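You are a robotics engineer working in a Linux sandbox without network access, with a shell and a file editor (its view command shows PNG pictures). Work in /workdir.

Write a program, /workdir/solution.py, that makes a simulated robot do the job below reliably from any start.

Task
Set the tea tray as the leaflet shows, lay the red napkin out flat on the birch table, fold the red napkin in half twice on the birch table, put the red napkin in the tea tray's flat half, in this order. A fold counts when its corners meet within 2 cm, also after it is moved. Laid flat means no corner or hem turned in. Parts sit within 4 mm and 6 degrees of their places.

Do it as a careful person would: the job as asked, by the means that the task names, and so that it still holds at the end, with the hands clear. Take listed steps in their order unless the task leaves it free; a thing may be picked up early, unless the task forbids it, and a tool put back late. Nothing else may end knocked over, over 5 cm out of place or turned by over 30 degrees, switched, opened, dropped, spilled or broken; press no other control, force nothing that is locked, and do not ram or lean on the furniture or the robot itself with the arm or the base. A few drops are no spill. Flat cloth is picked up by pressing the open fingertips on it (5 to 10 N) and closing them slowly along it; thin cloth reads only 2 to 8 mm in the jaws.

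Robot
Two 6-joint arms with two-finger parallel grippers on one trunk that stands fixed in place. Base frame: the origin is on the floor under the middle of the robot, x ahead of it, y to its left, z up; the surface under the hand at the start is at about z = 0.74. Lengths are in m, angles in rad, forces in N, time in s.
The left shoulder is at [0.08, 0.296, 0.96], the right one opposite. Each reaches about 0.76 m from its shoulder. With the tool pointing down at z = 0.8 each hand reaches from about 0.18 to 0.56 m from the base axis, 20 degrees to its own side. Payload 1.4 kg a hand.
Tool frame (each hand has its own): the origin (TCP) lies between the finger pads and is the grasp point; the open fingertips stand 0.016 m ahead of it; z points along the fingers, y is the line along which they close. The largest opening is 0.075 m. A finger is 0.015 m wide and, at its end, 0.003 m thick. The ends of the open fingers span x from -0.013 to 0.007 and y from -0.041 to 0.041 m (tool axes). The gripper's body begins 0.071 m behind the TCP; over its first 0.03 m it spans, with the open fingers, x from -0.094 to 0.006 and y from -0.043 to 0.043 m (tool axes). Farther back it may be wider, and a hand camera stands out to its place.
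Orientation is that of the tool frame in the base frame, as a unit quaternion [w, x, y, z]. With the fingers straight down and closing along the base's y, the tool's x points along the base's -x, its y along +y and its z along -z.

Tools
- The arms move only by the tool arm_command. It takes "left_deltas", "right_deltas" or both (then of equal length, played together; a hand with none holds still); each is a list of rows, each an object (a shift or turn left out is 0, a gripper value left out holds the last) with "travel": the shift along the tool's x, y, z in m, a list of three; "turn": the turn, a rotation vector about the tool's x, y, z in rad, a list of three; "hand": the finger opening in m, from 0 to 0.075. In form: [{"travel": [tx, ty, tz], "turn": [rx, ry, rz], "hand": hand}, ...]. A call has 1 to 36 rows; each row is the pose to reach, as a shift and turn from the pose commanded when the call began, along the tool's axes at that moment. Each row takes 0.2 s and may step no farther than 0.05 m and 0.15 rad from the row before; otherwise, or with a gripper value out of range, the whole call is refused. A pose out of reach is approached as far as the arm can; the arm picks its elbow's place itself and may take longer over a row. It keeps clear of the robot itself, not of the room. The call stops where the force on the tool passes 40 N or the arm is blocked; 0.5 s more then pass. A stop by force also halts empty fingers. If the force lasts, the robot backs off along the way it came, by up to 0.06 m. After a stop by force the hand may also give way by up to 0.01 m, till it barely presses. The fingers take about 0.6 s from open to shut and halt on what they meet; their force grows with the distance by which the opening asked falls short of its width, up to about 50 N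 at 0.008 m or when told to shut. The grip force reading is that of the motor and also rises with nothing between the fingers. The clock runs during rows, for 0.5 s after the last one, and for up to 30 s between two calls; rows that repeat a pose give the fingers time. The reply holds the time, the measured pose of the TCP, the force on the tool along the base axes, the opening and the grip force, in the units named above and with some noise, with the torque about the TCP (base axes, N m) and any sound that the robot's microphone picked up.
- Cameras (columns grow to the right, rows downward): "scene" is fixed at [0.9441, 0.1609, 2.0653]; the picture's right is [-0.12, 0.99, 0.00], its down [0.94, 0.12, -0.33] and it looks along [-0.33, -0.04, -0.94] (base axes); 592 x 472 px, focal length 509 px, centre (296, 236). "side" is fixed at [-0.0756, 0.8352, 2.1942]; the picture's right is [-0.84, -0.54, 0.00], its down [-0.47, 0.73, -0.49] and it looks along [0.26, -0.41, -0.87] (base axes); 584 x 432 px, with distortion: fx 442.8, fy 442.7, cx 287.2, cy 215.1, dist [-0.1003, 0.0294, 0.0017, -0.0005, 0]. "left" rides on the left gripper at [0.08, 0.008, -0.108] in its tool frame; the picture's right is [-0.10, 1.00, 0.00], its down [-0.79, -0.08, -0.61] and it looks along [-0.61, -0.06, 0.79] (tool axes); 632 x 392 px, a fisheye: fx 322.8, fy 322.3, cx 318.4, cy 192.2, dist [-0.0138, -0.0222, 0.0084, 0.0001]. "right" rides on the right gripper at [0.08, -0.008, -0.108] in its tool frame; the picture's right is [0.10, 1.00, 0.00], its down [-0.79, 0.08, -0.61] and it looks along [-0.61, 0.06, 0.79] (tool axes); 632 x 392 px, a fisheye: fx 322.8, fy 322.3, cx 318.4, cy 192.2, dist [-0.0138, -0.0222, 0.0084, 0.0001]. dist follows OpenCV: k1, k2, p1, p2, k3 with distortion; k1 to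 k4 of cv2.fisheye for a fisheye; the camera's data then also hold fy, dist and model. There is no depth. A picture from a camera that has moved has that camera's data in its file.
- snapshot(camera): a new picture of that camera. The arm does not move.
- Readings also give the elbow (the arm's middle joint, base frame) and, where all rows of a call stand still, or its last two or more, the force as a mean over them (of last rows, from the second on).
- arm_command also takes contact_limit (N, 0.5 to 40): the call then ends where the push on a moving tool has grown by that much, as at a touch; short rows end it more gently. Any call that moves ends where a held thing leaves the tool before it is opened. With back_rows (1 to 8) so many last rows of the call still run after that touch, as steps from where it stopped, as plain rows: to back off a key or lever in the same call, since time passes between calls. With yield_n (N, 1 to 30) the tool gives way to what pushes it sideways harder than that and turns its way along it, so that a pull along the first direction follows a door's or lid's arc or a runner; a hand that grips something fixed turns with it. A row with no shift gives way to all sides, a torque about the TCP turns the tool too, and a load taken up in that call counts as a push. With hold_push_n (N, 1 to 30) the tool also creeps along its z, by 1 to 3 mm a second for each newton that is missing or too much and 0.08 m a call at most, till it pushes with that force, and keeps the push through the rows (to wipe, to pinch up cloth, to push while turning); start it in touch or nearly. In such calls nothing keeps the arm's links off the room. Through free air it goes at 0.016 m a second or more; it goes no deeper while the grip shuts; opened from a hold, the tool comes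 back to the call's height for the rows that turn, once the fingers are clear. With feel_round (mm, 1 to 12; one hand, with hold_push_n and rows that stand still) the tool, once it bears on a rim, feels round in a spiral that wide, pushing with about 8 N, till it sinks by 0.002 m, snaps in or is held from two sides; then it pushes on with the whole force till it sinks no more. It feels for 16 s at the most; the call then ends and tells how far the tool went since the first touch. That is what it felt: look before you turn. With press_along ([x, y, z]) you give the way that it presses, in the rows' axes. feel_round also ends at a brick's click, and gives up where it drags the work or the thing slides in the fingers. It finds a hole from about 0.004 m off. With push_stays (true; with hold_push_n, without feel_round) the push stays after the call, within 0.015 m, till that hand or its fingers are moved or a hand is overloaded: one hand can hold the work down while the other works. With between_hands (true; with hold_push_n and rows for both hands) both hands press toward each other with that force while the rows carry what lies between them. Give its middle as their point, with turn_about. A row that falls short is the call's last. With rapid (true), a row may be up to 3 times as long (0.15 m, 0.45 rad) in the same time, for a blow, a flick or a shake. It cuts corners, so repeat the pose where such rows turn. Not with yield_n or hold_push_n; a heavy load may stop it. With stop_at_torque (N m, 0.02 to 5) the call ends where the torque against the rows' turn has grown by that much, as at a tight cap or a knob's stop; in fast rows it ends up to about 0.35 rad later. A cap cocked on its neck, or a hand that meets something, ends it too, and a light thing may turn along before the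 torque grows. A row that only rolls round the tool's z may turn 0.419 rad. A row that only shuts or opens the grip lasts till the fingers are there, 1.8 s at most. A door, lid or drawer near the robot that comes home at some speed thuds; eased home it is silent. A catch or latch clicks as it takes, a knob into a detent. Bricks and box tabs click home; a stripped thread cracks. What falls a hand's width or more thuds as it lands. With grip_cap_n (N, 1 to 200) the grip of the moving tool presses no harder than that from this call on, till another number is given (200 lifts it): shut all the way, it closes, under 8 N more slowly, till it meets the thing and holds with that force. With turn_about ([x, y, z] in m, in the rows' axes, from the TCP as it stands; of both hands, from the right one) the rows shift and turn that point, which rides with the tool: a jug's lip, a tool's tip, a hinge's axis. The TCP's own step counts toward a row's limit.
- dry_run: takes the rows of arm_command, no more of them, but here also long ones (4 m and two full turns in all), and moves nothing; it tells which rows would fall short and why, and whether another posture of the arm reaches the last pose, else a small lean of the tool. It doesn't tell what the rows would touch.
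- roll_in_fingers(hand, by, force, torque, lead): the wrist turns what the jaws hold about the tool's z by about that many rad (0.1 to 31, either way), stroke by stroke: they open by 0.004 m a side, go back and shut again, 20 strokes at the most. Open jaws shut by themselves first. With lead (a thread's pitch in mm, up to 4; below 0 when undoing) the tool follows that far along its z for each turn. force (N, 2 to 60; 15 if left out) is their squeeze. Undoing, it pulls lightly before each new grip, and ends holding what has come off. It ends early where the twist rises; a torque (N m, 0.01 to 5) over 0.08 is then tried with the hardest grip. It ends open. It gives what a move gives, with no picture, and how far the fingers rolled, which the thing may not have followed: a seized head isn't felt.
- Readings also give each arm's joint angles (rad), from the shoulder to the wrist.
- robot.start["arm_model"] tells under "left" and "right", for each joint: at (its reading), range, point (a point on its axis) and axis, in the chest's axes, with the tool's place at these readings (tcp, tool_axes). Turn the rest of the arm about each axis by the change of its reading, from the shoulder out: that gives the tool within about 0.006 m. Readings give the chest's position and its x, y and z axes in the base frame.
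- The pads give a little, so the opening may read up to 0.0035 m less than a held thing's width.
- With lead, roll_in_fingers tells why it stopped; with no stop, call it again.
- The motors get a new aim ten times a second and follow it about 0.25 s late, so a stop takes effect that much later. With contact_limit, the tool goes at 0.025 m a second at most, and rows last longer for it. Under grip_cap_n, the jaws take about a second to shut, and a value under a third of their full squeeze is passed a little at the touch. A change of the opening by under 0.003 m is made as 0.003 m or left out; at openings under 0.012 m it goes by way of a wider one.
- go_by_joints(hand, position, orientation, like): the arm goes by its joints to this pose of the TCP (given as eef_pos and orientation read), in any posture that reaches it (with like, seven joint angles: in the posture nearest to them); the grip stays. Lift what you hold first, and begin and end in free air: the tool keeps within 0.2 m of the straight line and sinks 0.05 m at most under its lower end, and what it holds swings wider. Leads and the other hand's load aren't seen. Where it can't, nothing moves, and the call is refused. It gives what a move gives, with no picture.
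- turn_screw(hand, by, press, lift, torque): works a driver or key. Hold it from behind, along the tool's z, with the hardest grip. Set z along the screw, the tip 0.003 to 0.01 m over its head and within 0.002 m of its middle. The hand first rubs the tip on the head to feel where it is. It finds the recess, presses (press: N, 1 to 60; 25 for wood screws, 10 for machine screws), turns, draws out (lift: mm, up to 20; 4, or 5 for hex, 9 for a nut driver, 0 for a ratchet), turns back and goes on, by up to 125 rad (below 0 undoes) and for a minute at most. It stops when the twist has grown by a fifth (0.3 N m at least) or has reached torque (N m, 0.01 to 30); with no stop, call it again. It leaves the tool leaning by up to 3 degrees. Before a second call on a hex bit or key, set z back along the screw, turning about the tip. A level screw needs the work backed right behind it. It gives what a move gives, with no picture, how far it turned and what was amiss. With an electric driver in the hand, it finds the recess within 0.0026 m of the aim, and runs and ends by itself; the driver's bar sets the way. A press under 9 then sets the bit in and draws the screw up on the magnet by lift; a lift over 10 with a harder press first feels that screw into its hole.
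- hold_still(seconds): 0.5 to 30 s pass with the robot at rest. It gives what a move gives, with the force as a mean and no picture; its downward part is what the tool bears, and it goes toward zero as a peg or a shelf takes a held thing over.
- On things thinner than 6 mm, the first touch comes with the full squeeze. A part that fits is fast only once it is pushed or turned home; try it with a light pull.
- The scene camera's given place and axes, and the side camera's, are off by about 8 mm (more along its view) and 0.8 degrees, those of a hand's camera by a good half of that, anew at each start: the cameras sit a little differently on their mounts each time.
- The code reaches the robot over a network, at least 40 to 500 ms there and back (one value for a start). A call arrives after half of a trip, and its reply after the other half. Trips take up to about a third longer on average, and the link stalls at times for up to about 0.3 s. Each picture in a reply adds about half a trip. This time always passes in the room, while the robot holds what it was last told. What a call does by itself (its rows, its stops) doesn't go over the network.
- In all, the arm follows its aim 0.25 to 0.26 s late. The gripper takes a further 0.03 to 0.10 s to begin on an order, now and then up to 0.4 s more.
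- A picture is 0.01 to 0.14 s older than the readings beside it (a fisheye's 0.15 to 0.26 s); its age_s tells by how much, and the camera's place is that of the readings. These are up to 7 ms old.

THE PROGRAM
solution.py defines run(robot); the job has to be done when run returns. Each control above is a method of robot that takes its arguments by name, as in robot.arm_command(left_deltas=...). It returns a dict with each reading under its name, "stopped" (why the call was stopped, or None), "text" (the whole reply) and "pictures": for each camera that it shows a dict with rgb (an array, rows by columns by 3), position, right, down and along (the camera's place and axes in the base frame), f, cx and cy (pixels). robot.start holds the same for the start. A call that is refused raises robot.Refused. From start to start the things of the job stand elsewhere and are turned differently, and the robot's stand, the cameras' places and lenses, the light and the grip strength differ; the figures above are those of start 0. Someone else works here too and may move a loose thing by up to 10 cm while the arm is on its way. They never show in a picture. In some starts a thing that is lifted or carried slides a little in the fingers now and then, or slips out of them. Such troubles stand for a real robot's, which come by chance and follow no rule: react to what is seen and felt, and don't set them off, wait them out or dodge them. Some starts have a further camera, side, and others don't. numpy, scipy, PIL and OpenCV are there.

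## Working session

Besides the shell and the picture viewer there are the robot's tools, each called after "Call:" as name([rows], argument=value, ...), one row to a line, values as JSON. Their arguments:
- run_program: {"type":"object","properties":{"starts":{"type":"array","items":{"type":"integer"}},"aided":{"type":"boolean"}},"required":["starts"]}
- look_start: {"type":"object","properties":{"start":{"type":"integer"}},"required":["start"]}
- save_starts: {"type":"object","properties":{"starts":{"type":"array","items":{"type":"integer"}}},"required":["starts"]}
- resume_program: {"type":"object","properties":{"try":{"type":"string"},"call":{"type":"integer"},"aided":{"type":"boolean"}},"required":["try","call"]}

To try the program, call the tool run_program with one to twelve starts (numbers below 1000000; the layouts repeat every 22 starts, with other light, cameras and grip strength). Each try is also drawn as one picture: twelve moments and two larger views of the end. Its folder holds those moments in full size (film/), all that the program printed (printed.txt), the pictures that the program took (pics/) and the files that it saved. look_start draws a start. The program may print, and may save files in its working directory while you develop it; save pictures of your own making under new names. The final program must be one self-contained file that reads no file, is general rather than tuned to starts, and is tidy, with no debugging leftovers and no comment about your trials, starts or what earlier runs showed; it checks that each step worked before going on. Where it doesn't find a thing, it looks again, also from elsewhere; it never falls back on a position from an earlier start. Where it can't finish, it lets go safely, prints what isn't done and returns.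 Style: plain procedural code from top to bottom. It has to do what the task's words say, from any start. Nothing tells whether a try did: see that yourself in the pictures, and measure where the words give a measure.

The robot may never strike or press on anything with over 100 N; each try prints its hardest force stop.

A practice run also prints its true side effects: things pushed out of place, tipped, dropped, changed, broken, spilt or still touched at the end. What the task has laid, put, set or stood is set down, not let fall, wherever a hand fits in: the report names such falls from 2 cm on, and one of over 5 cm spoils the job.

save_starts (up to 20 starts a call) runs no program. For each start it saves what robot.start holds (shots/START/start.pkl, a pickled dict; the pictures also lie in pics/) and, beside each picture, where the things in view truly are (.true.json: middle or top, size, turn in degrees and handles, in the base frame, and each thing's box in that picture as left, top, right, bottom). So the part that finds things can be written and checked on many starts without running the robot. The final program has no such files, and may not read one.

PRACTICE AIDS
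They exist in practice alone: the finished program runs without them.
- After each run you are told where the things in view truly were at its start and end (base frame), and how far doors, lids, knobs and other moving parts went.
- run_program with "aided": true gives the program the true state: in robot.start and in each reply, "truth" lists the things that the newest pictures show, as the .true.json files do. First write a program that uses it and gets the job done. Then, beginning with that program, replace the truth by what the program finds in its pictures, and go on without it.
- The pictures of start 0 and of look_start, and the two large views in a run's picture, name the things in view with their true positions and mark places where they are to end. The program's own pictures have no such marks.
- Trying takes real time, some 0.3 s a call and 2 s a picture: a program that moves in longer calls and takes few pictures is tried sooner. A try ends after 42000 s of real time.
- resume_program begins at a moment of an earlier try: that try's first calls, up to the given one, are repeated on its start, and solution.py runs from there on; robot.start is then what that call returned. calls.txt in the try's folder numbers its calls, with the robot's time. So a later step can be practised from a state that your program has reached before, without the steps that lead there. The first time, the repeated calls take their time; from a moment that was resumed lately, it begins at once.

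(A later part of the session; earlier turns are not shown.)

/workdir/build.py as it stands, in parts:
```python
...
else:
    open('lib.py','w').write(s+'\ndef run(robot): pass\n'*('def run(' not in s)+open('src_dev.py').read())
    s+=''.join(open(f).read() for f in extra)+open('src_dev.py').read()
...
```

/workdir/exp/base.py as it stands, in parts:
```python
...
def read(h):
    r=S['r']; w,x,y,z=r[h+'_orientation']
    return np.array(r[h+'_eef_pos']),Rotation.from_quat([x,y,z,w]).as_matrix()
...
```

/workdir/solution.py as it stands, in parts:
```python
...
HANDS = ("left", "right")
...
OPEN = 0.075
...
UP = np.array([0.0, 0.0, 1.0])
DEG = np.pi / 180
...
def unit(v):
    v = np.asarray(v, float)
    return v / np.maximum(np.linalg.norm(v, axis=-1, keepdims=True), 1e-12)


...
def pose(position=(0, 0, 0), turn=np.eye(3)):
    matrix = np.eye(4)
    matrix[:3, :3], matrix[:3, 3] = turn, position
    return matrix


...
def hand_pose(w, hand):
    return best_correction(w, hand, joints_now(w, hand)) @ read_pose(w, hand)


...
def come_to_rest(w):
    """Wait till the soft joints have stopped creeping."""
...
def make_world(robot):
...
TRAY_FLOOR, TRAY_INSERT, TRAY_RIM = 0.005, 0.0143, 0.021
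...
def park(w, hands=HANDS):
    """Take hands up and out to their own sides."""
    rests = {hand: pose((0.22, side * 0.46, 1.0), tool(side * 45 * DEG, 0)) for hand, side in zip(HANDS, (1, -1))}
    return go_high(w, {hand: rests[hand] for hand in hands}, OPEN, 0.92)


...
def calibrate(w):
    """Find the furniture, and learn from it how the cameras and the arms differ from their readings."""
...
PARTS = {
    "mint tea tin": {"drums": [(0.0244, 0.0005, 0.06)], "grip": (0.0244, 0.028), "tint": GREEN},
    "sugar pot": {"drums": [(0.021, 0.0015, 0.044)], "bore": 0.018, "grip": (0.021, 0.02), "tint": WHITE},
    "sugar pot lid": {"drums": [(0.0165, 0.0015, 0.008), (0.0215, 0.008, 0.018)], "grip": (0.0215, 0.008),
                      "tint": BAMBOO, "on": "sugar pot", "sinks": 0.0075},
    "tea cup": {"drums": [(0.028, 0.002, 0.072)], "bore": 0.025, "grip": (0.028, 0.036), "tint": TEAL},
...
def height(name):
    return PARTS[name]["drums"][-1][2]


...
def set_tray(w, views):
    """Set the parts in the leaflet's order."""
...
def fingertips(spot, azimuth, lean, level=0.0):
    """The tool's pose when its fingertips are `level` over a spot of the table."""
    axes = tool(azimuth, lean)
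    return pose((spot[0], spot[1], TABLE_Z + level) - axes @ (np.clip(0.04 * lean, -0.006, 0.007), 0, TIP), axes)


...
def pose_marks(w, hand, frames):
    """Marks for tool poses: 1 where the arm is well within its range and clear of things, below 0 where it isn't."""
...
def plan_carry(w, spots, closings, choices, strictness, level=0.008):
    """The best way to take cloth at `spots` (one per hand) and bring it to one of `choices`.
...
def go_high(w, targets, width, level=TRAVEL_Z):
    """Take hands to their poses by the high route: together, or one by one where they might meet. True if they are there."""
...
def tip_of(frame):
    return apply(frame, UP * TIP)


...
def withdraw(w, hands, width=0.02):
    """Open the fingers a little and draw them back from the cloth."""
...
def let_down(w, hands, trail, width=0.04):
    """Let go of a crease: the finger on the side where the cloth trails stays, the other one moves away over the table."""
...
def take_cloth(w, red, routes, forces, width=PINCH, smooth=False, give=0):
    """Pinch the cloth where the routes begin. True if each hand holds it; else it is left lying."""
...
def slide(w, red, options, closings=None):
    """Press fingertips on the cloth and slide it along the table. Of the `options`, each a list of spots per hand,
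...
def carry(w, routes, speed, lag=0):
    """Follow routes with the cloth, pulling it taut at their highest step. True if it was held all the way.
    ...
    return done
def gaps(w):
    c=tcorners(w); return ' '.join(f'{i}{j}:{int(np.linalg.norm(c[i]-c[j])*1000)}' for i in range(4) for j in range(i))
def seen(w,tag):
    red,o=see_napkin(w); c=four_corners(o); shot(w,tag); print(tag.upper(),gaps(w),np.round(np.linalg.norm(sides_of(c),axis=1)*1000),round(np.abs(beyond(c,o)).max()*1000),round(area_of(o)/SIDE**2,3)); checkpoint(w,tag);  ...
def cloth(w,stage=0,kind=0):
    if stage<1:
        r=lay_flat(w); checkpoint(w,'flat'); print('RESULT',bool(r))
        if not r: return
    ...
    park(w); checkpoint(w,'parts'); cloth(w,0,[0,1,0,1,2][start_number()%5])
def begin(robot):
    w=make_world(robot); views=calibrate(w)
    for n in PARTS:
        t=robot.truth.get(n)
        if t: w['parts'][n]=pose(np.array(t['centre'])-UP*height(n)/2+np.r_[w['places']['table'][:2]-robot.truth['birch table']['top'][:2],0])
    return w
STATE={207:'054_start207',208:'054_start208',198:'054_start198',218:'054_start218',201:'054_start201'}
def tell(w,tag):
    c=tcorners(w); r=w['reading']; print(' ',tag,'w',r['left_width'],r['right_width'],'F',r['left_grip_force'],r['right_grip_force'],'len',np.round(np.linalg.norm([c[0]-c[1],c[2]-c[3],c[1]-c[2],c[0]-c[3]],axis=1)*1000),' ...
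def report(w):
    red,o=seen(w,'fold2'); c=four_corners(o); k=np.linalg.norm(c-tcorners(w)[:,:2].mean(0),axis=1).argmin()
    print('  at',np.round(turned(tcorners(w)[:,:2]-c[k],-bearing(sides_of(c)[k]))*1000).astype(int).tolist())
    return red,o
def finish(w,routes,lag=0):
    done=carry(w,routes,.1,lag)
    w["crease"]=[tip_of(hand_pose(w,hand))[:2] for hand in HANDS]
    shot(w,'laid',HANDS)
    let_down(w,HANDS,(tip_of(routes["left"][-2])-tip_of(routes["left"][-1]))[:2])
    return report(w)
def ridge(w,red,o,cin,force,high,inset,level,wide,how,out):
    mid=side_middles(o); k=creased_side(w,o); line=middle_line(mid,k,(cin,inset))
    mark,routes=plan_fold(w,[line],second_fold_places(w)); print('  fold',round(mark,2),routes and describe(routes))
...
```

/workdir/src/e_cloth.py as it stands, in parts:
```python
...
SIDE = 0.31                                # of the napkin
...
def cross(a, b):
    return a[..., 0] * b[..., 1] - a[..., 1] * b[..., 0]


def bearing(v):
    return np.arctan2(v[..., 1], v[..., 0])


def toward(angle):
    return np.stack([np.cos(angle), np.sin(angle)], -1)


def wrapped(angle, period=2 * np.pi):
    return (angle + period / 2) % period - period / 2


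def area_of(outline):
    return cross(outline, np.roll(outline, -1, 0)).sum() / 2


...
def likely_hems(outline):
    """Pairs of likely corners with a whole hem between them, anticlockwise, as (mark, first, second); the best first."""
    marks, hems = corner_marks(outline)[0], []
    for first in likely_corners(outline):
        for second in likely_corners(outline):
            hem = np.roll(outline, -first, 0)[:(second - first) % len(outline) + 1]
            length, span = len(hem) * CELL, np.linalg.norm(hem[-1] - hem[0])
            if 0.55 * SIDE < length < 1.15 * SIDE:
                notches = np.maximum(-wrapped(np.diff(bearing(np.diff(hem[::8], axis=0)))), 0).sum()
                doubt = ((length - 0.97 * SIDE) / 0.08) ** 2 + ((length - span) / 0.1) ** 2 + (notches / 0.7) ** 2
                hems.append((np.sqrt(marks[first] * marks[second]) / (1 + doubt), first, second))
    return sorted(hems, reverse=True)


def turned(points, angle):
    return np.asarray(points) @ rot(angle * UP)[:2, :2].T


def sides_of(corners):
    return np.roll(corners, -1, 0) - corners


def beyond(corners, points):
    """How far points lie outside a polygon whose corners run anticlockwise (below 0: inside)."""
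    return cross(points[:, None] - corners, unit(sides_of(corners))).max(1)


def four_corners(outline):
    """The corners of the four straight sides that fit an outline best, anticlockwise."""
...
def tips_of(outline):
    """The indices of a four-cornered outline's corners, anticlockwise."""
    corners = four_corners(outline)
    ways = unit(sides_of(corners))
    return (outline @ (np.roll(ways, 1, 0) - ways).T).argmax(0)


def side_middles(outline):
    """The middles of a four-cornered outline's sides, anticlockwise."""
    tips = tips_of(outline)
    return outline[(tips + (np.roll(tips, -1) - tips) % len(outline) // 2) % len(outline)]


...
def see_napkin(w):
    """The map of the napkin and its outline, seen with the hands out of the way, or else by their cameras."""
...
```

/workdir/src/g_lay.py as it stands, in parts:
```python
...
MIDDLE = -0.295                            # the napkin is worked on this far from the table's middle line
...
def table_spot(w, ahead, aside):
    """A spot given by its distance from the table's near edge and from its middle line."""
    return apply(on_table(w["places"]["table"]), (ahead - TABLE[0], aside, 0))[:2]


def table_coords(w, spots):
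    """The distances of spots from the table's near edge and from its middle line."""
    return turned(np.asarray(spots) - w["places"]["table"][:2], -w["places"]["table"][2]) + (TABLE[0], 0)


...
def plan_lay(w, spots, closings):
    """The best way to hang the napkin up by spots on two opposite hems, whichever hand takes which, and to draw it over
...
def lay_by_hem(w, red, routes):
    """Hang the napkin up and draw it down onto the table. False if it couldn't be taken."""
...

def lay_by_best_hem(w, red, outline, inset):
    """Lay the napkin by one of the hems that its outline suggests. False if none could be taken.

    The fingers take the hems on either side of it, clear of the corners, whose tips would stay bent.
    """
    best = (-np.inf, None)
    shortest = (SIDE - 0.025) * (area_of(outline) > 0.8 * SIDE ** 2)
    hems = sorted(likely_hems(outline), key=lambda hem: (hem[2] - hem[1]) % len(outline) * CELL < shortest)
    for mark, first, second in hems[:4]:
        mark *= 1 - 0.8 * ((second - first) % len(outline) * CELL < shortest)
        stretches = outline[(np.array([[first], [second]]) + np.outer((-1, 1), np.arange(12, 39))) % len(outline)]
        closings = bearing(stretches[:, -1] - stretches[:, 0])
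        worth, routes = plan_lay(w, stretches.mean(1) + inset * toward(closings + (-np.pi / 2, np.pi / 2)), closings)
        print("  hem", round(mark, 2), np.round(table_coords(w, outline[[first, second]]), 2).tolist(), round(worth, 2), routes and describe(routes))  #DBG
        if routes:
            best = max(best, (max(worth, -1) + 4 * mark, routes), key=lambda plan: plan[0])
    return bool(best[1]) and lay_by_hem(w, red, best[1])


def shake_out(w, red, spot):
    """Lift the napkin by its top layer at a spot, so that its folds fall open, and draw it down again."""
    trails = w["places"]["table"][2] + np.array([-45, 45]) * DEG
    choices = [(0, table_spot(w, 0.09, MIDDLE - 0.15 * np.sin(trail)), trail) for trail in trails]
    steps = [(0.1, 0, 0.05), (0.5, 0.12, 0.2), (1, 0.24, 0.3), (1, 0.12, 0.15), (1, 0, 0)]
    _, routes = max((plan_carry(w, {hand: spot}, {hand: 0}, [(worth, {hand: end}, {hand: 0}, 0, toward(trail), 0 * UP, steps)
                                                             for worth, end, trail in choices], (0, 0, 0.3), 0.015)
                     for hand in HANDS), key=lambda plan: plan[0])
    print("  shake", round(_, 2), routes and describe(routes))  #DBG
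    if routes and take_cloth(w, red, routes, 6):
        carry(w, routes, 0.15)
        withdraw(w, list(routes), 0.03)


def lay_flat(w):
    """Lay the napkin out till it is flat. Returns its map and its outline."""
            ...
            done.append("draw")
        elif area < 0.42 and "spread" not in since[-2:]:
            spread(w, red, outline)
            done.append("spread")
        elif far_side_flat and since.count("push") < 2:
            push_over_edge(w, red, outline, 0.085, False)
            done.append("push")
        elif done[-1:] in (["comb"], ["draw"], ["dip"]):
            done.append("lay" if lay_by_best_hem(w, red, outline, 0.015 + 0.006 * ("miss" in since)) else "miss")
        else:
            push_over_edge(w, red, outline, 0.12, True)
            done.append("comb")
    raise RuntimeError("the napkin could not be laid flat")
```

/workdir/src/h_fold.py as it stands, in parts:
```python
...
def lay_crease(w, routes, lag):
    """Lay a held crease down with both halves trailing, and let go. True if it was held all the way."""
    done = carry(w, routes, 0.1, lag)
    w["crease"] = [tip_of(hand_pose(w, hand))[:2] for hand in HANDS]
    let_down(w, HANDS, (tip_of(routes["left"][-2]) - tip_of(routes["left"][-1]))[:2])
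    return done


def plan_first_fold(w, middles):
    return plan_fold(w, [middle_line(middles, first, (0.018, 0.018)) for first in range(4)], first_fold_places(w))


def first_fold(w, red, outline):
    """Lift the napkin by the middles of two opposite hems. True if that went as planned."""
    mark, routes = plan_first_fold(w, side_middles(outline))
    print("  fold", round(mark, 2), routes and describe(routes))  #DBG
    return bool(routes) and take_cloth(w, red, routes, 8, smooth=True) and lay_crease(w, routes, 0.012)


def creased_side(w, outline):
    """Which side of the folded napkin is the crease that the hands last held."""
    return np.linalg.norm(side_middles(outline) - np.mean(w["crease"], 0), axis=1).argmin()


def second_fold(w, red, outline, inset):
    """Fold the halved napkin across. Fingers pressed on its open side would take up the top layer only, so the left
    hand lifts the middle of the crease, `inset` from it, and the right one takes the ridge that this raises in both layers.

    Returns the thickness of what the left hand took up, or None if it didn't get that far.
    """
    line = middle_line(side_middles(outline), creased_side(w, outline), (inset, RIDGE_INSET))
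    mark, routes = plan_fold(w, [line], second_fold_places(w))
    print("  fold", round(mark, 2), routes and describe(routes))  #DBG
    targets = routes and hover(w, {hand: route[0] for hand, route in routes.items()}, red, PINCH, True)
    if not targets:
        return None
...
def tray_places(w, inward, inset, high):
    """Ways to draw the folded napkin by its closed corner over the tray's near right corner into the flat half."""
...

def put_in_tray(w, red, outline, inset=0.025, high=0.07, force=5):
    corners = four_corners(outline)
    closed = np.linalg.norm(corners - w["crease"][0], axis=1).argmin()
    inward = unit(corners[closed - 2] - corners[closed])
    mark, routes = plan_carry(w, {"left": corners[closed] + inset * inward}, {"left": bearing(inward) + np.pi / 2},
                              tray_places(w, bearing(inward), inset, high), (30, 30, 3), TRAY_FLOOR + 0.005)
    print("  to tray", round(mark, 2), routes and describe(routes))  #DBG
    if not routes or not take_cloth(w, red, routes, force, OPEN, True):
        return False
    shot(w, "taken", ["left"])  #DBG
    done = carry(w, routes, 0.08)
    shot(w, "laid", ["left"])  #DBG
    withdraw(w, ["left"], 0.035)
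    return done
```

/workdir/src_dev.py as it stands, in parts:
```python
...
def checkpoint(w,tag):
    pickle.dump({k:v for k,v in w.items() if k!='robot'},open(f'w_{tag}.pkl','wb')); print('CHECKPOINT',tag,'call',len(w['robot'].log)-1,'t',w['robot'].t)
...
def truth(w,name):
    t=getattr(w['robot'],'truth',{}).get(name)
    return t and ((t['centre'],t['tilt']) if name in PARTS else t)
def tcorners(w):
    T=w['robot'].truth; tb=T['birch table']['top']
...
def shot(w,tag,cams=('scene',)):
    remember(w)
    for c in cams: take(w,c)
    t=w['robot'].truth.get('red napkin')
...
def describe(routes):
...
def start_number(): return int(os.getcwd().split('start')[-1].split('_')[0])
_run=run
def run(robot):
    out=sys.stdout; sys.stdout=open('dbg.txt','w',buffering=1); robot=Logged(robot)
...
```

```bash
cd /workdir && cat > edit.py <<'E'
def sub(f,old,new):
    f='src/'+f if '/' not in f else f; s=open(f).read(); assert s.count(old)==1,(f,s.count(old),old); open(f,'w').write(s.replace(old,new))
def cut(f,a,b,new):
    f='src/'+f if '/' not in f else f; s=open(f).read(); i=s.index(a); j=s.index(b,i) if b else len(s); open(f,'w').write(s[:i]+new+s[j:])
E
python3 - <<'E'
from edit import *
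cut('g_lay.py','def lay_by_best_hem','def shake_out','''def lay_by_best_hem(w, red, outline, hems, inset):
    """Lay the napkin by one of `hems`, each a mark and two indices of its outline. False if none could be taken.

    The fingers take the hems on either side of it, clear of the corners, whose tips would stay bent.
    """
    best = (-np.inf, None)
    for mark, first, second in hems[:4]:
        stretches = outline[(np.array([[first], [second]]) + np.outer((-1, 1), np.arange(12, 39))) % len(outline)]
        closings = bearing(stretches[:, -1] - stretches[:, 0])
        worth, routes = plan_lay(w, stretches.mean(1) + inset * toward(closings + (-np.pi / 2, np.pi / 2)), closings)
        print("  hem", round(mark, 2), np.round(table_coords(w, outline[[first, second]]), 2).tolist(), round(worth, 2), routes and describe(routes))  #DBG
        if routes:
            best = max(best, (max(worth, -1) + 4 * mark, routes), key=lambda plan: plan[0])
    return bool(best[1]) and lay_by_hem(w, red, best[1])


def shift_napkin(w, red, outline, middle, turn):
    """Slide the napkin till its middle is at a spot, and turn it, with a hand on each side."""
    corners = four_corners(outline)
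    centre, way = corners.mean(0), middle - corners.mean(0)
    side = np.argmax(sides_of(corners)[:, 1])
    along = sides_of(corners)[side] / 2 - 0.04 * unit(sides_of(corners)[side])
    lead = np.clip(cross(unit(along), way) / 0.15, -0.3, 0.3) * sides_of(corners)[(side + 1) % 4]
    slide(w, red, [{hand: [centre + spot, middle + turned(spot, turn)]
                    for hand, spot in zip(HANDS, (lead + share * along, lead - share * along))} for share in (1, 0.7)])


''')
sub('g_lay.py','lay_by_best_hem(w, red, outline, 0.015 + 0.006 * ("miss" in since)) else "miss")','laid else "miss")')
sub('g_lay.py','''            done.append("lay" if laid''','''            laid = lay_by_best_hem(w, red, outline, likely_hems(outline), 0.015 + 0.006 * ("miss" in since))
            done.append("lay" if laid''')
sub('e_cloth.py','''                hems.append((''','''                doubt += 4 * (length < SIDE - 0.025 and area_of(outline) > 0.8 * SIDE ** 2)
                hems.append((''')
sub('h_fold.py','''    w["crease"] = [tip_of(hand_pose(w, hand))[:2] for hand in HANDS]
    let_down(w, HANDS, (tip_of(routes["left"][-2]) - tip_of(routes["left"][-1]))[:2])
    return done
''','''    w["trail"] = unit(tip_of(routes["left"][-2]) - tip_of(routes["left"][-1]))[:2]
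    shot(w, "laid", HANDS)  #DBG
    let_down(w, HANDS, w["trail"])
''')
sub('h_fold.py','''    """Lay a held crease down with both halves trailing, and let go. True if it was held all the way."""
    done = carry(''','''    """Lay a held crease down with both halves trailing, and let go."""
    carry(''')
cut('h_fold.py','def first_fold(','def second_fold(','''def first_fold(w, red, outline):
    """Fold the flat napkin by the middles of two opposite hems; if they are hard to reach, only move it nearer.

    True if it was lifted.
    """
    mark, routes = plan_first_fold(w, side_middles(outline))
    print("  fold", round(mark, 2), routes and describe(routes))  #DBG
    if not routes:
        askew = wrapped(bearing(sides_of(four_corners(outline))[0]) - w["places"]["table"][2], np.pi / 2)
        shift_napkin(w, red, outline, table_spot(w, SIDE / 2 + 0.02, MIDDLE + 0.03), -askew)
    if not routes or not take_cloth(w, red, routes, 8, smooth=True):
        return False
    lay_crease(w, routes, 0.012)
    return True


def creased_side(w, outline):
    """Which side of the folded napkin is the crease that the hands last held."""
    middles = side_middles(outline)
    return np.argmin(unit(middles - middles.mean(0)) @ w["trail"])


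''')
cut('h_fold.py','def put_in_tray',None,'''def closed_corner(w, corners):
    """Which corner of the twice folded napkin is the middle of the cloth."""
    return np.argmin(unit(corners - corners.mean(0)) @ turned(w["trail"], np.pi / 4))


def put_in_tray(w, red, outline, inset=0.025, high=0.07, force=5):
    corners = four_corners(outline)
    closed = closed_corner(w, corners)
    inward = unit(corners[closed - 2] - corners[closed])
    mark, routes = plan_carry(w, {"left": corners[closed] + inset * inward}, {"left": bearing(inward) + np.pi / 2},
                              tray_places(w, bearing(inward), inset, high), (30, 30, 3), TRAY_FLOOR + 0.005)
    print("  to tray", round(mark, 2), routes and describe(routes))  #DBG
    if not routes or not take_cloth(w, red, routes, force, OPEN, True):
        return False
    shot(w, "taken", ["left"])  #DBG
    done = carry(w, routes, 0.08)
    shot(w, "laid", ["left"])  #DBG
    withdraw(w, ["left"], 0.035)
    return done
''')
open('src/z_run.py','w').write('''

# ---------------------------------------------------------------- the job

def is_folded(outline, lengths, leeway):
    """Whether an outline has four straight sides, each at most a little longer than its share of `lengths`."""
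    corners = four_corners(outline)
    spare = np.sort(np.linalg.norm(sides_of(corners), axis=1)) - np.array(lengths) * SIDE
    return np.abs(beyond(corners, outline)).max() < leeway and -2.5 * leeway < spare.min() and spare.max() < 0.8 * leeway


def is_half(outline):
    return is_folded(outline, (0.5, 0.5, 1, 1), 0.014)


def is_quarter(outline):
    return is_folded(outline, (0.5, 0.5, 0.5, 0.5), 0.016)


def open_again(w, red, outline):
    """Undo folds that came out badly, by the top layer on the side away from the last crease."""
    area, corners, tips = area_of(outline) / SIDE ** 2, four_corners(outline), tips_of(outline)
    crease = creased_side(w, outline)
    if 0.42 < area < 0.65 and lay_by_best_hem(w, red, outline, [(1, tips[crease - 2], tips[crease - 1])], 0.02):
        return
    if area < 0.65:
        closed = closed_corner(w, corners)
        shake_out(w, red, corners[closed - 2] + 0.05 * unit(corners[closed] - corners[closed - 2]))


def fold_once(w):
    """Lay the napkin flat and fold it in half. Returns its map and its outline."""
    for _ in range(6):
        if first_fold(w, *lay_flat(w)):
            red, outline = see_napkin(w)
            tell(w, "fold1", outline)  #DBG
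            if is_half(outline):
                return red, outline
            open_again(w, red, outline)
    raise RuntimeError("the napkin could not be folded in half")


def fold_twice(w):
    """Lay the napkin flat and fold it in half twice. Returns its map and its outline."""
    for _ in range(4):
        (red, outline), inset = fold_once(w), 0.011
        for _ in range(4):
            thickness = second_fold(w, red, outline, inset)
            red, outline = see_napkin(w)
            tell(w, "fold2", outline)  #DBG
            if not is_half(outline):
                break
            if thickness is not None:
                inset += -0.003 if thickness > 0.0009 else 0.004
        if is_quarter(outline):
            return red, outline
        open_again(w, red, outline)
    raise RuntimeError("the napkin could not be folded a second time")


def run(robot):
    w = make_world(robot)
    set_tray(w, calibrate(w))
    put_in_tray(w, *fold_twice(w))
    park(w)
''')
s=open('src_dev.py').read()
s=s.replace("_run=run\n","""def gaps(w):
    if 'red napkin' not in w['robot'].truth: return ''
    c=tcorners(w); return ' '.join(f'{i}{j}:{int(np.linalg.norm(c[i]-c[j])*1000)}' for i in range(4) for j in range(i))
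def tell(w,tag,o):
    c=four_corners(o); shot(w,tag,w['fixed'][:1]); print(tag.upper(),gaps(w),np.round(np.linalg.norm(sides_of(c),axis=1)*1000),round(np.abs(beyond(c,o)).max()*1000),round(area_of(o)/SIDE**2,3)); checkpoint(w,tag+'_%d'%(len(w['robot'].log)-1))
_run=run
""")
open('src_dev.py','w').write(s)
open('exp/p1.py','w').write('''def begin(robot):
    w=make_world(robot); views=calibrate(w)
    for n in PARTS:
        t=robot.truth.get(n)
        if t: w['parts'][n]=pose(np.array(t['centre'])-UP*height(n)/2+np.r_[w['places']['table'][:2]-robot.truth['birch table']['top'][:2],0])
    return w
def close_ups(w,o):
    c=four_corners(o); k=closed_corner(w,c); O=c[k-2]
    for az,lean,back,level in ((90,0,.03,.03),(60,30,.0,.04)):
        T=fingertips(O+(.075-back)*toward(az*DEG)*(1 if lean==0 else .8),az*DEG,lean*DEG,level)
        if pose_marks(w,'right',T[None])[0]>0 and go_high(w,{'right':T},OPEN,.88): come_to_rest(w); shot(w,'close',['right'])
    park(w)
def finish_up(w,red,o):
    close_ups(w,o)
    for _ in range(2):
        if put_in_tray(w,red,o): break
        print('FAILED tray'); red,o=see_napkin(w)
    shot(w,'tray',['left']); red,o=see_napkin(w); tell(w,'tray',o)
def run(robot):
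    w=begin(robot); finish_up(w,*fold_twice(w))
''')
E
cat build.py; ./build.py exp/p1.py && python3 -m pyflakes solution.py 2>/dev/null | head; python3 -c "import ast;ast.parse(open('/workdir/solution.py').read())"; grep -n "crease\"\]" src/*.py
```

```text
#!/usr/bin/env python3
import sys,glob
final='--final' in sys.argv; extra=[a for a in sys.argv[1:] if not a.startswith('--')]
s=''.join(open(f).read() for f in sorted(glob.glob('src/*.py')))
if final: s=''.join(l for l in s.splitlines(True) if not l.rstrip().endswith('#DBG')).rstrip()+'\n'
else:
    open('lib.py','w').write(s+'\ndef run(robot): pass\n'*('def run(' not in s)+open('src_dev.py').read())
    s+=''.join(open(f).read() for f in extra)+open('src_dev.py').read()
compile(s,'solution.py','exec')
if '--lib' not in sys.argv: open('solution.py','w').write(s)
```

```bash
cd /workdir && ls && cat exp/p1.py && wc -l src/*.py solution.py
```

```text
ba.py
ba2.py
ba3.py
ba4.py
ba5.py
build.py
cams.pkl
cl.py
corr.pkl
cs.py
dg.sh
dv.py
edit.py
exp
fing.py
flats.pkl
ims.pkl
kin.py
lib.py
lib_old.py
o1.txt
o2.txt
old_d_parts.py
old_e_cloth.py
pics
pl.py
ps.py
runs
shots
solution.py
src
src_bak10
src_bak12
src_bak5
src_bak6
src_bak7
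src_bak8
src_bak9
src_dev.py
start0
t1.py
t10.py
t11.py
t12.py
t13.py
t14.py
t15.py
t16.py
t17.py
t18.py
t19.py
t2.py
t20.py
t21.py
t22.py
t23.py
t24.py
t25.py
t26.py
t27.py
t28.py
t29.py
t3.py
t30.py
t31.py
t32.py
t33.py
t34.py
t35.py
t36.py
t37.py
t38.py
t39.py
t4.py
t40.py
t41.py
t42.py
t43.py
t44.py
t45.py
t46.py
t47.py
t48.py
t49.py
t5.py
t50.py
t51.py
t52.py
t53.py
t54.py
t55.py
t56.py
t57.py
t58.py
t59.py
t6.py
t60.py
t61.py
t62.py
t63.py
t64.py
t7.py
t8.py
t9.py
tl.py
v
vis.py
def begin(robot):
    w=make_world(robot); views=calibrate(w)
    for n in PARTS:
        t=robot.truth.get(n)
        if t: w['parts'][n]=pose(np.array(t['centre'])-UP*height(n)/2+np.r_[w['places']['table'][:2]-robot.truth['birch table']['top'][:2],0])
    return w
def close_ups(w,o):
    c=four_corners(o); k=closed_corner(w,c); O=c[k-2]
    for az,lean,back,level in ((90,0,.03,.03),(60,30,.0,.04)):
        T=fingertips(O+(.075-back)*toward(az*DEG)*(1 if lean==0 else .8),az*DEG,lean*DEG,level)
        if pose_marks(w,'right',T[None])[0]>0 and go_high(w,{'right':T},OPEN,.88): come_to_rest(w); shot(w,'close',['right'])
    park(w)
def finish_up(w,red,o):
    close_ups(w,o)
    for _ in range(2):
        if put_in_tray(w,red,o): break
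        print('FAILED tray'); red,o=see_napkin(w)
    shot(w,'tray',['left']); red,o=see_napkin(w); tell(w,'tray',o)
def run(robot):
    w=begin(robot); finish_up(w,*fold_twice(w))
   281 src/a_base.py
   272 src/b_vision.py
   246 src/c_room.py
   590 src/d_parts.py
   152 src/e_cloth.py
   382 src/f_hands.py
   219 src/g_lay.py
   175 src/h_fold.py
    65 src/z_run.py
  2458 solution.py
  4840 total
```

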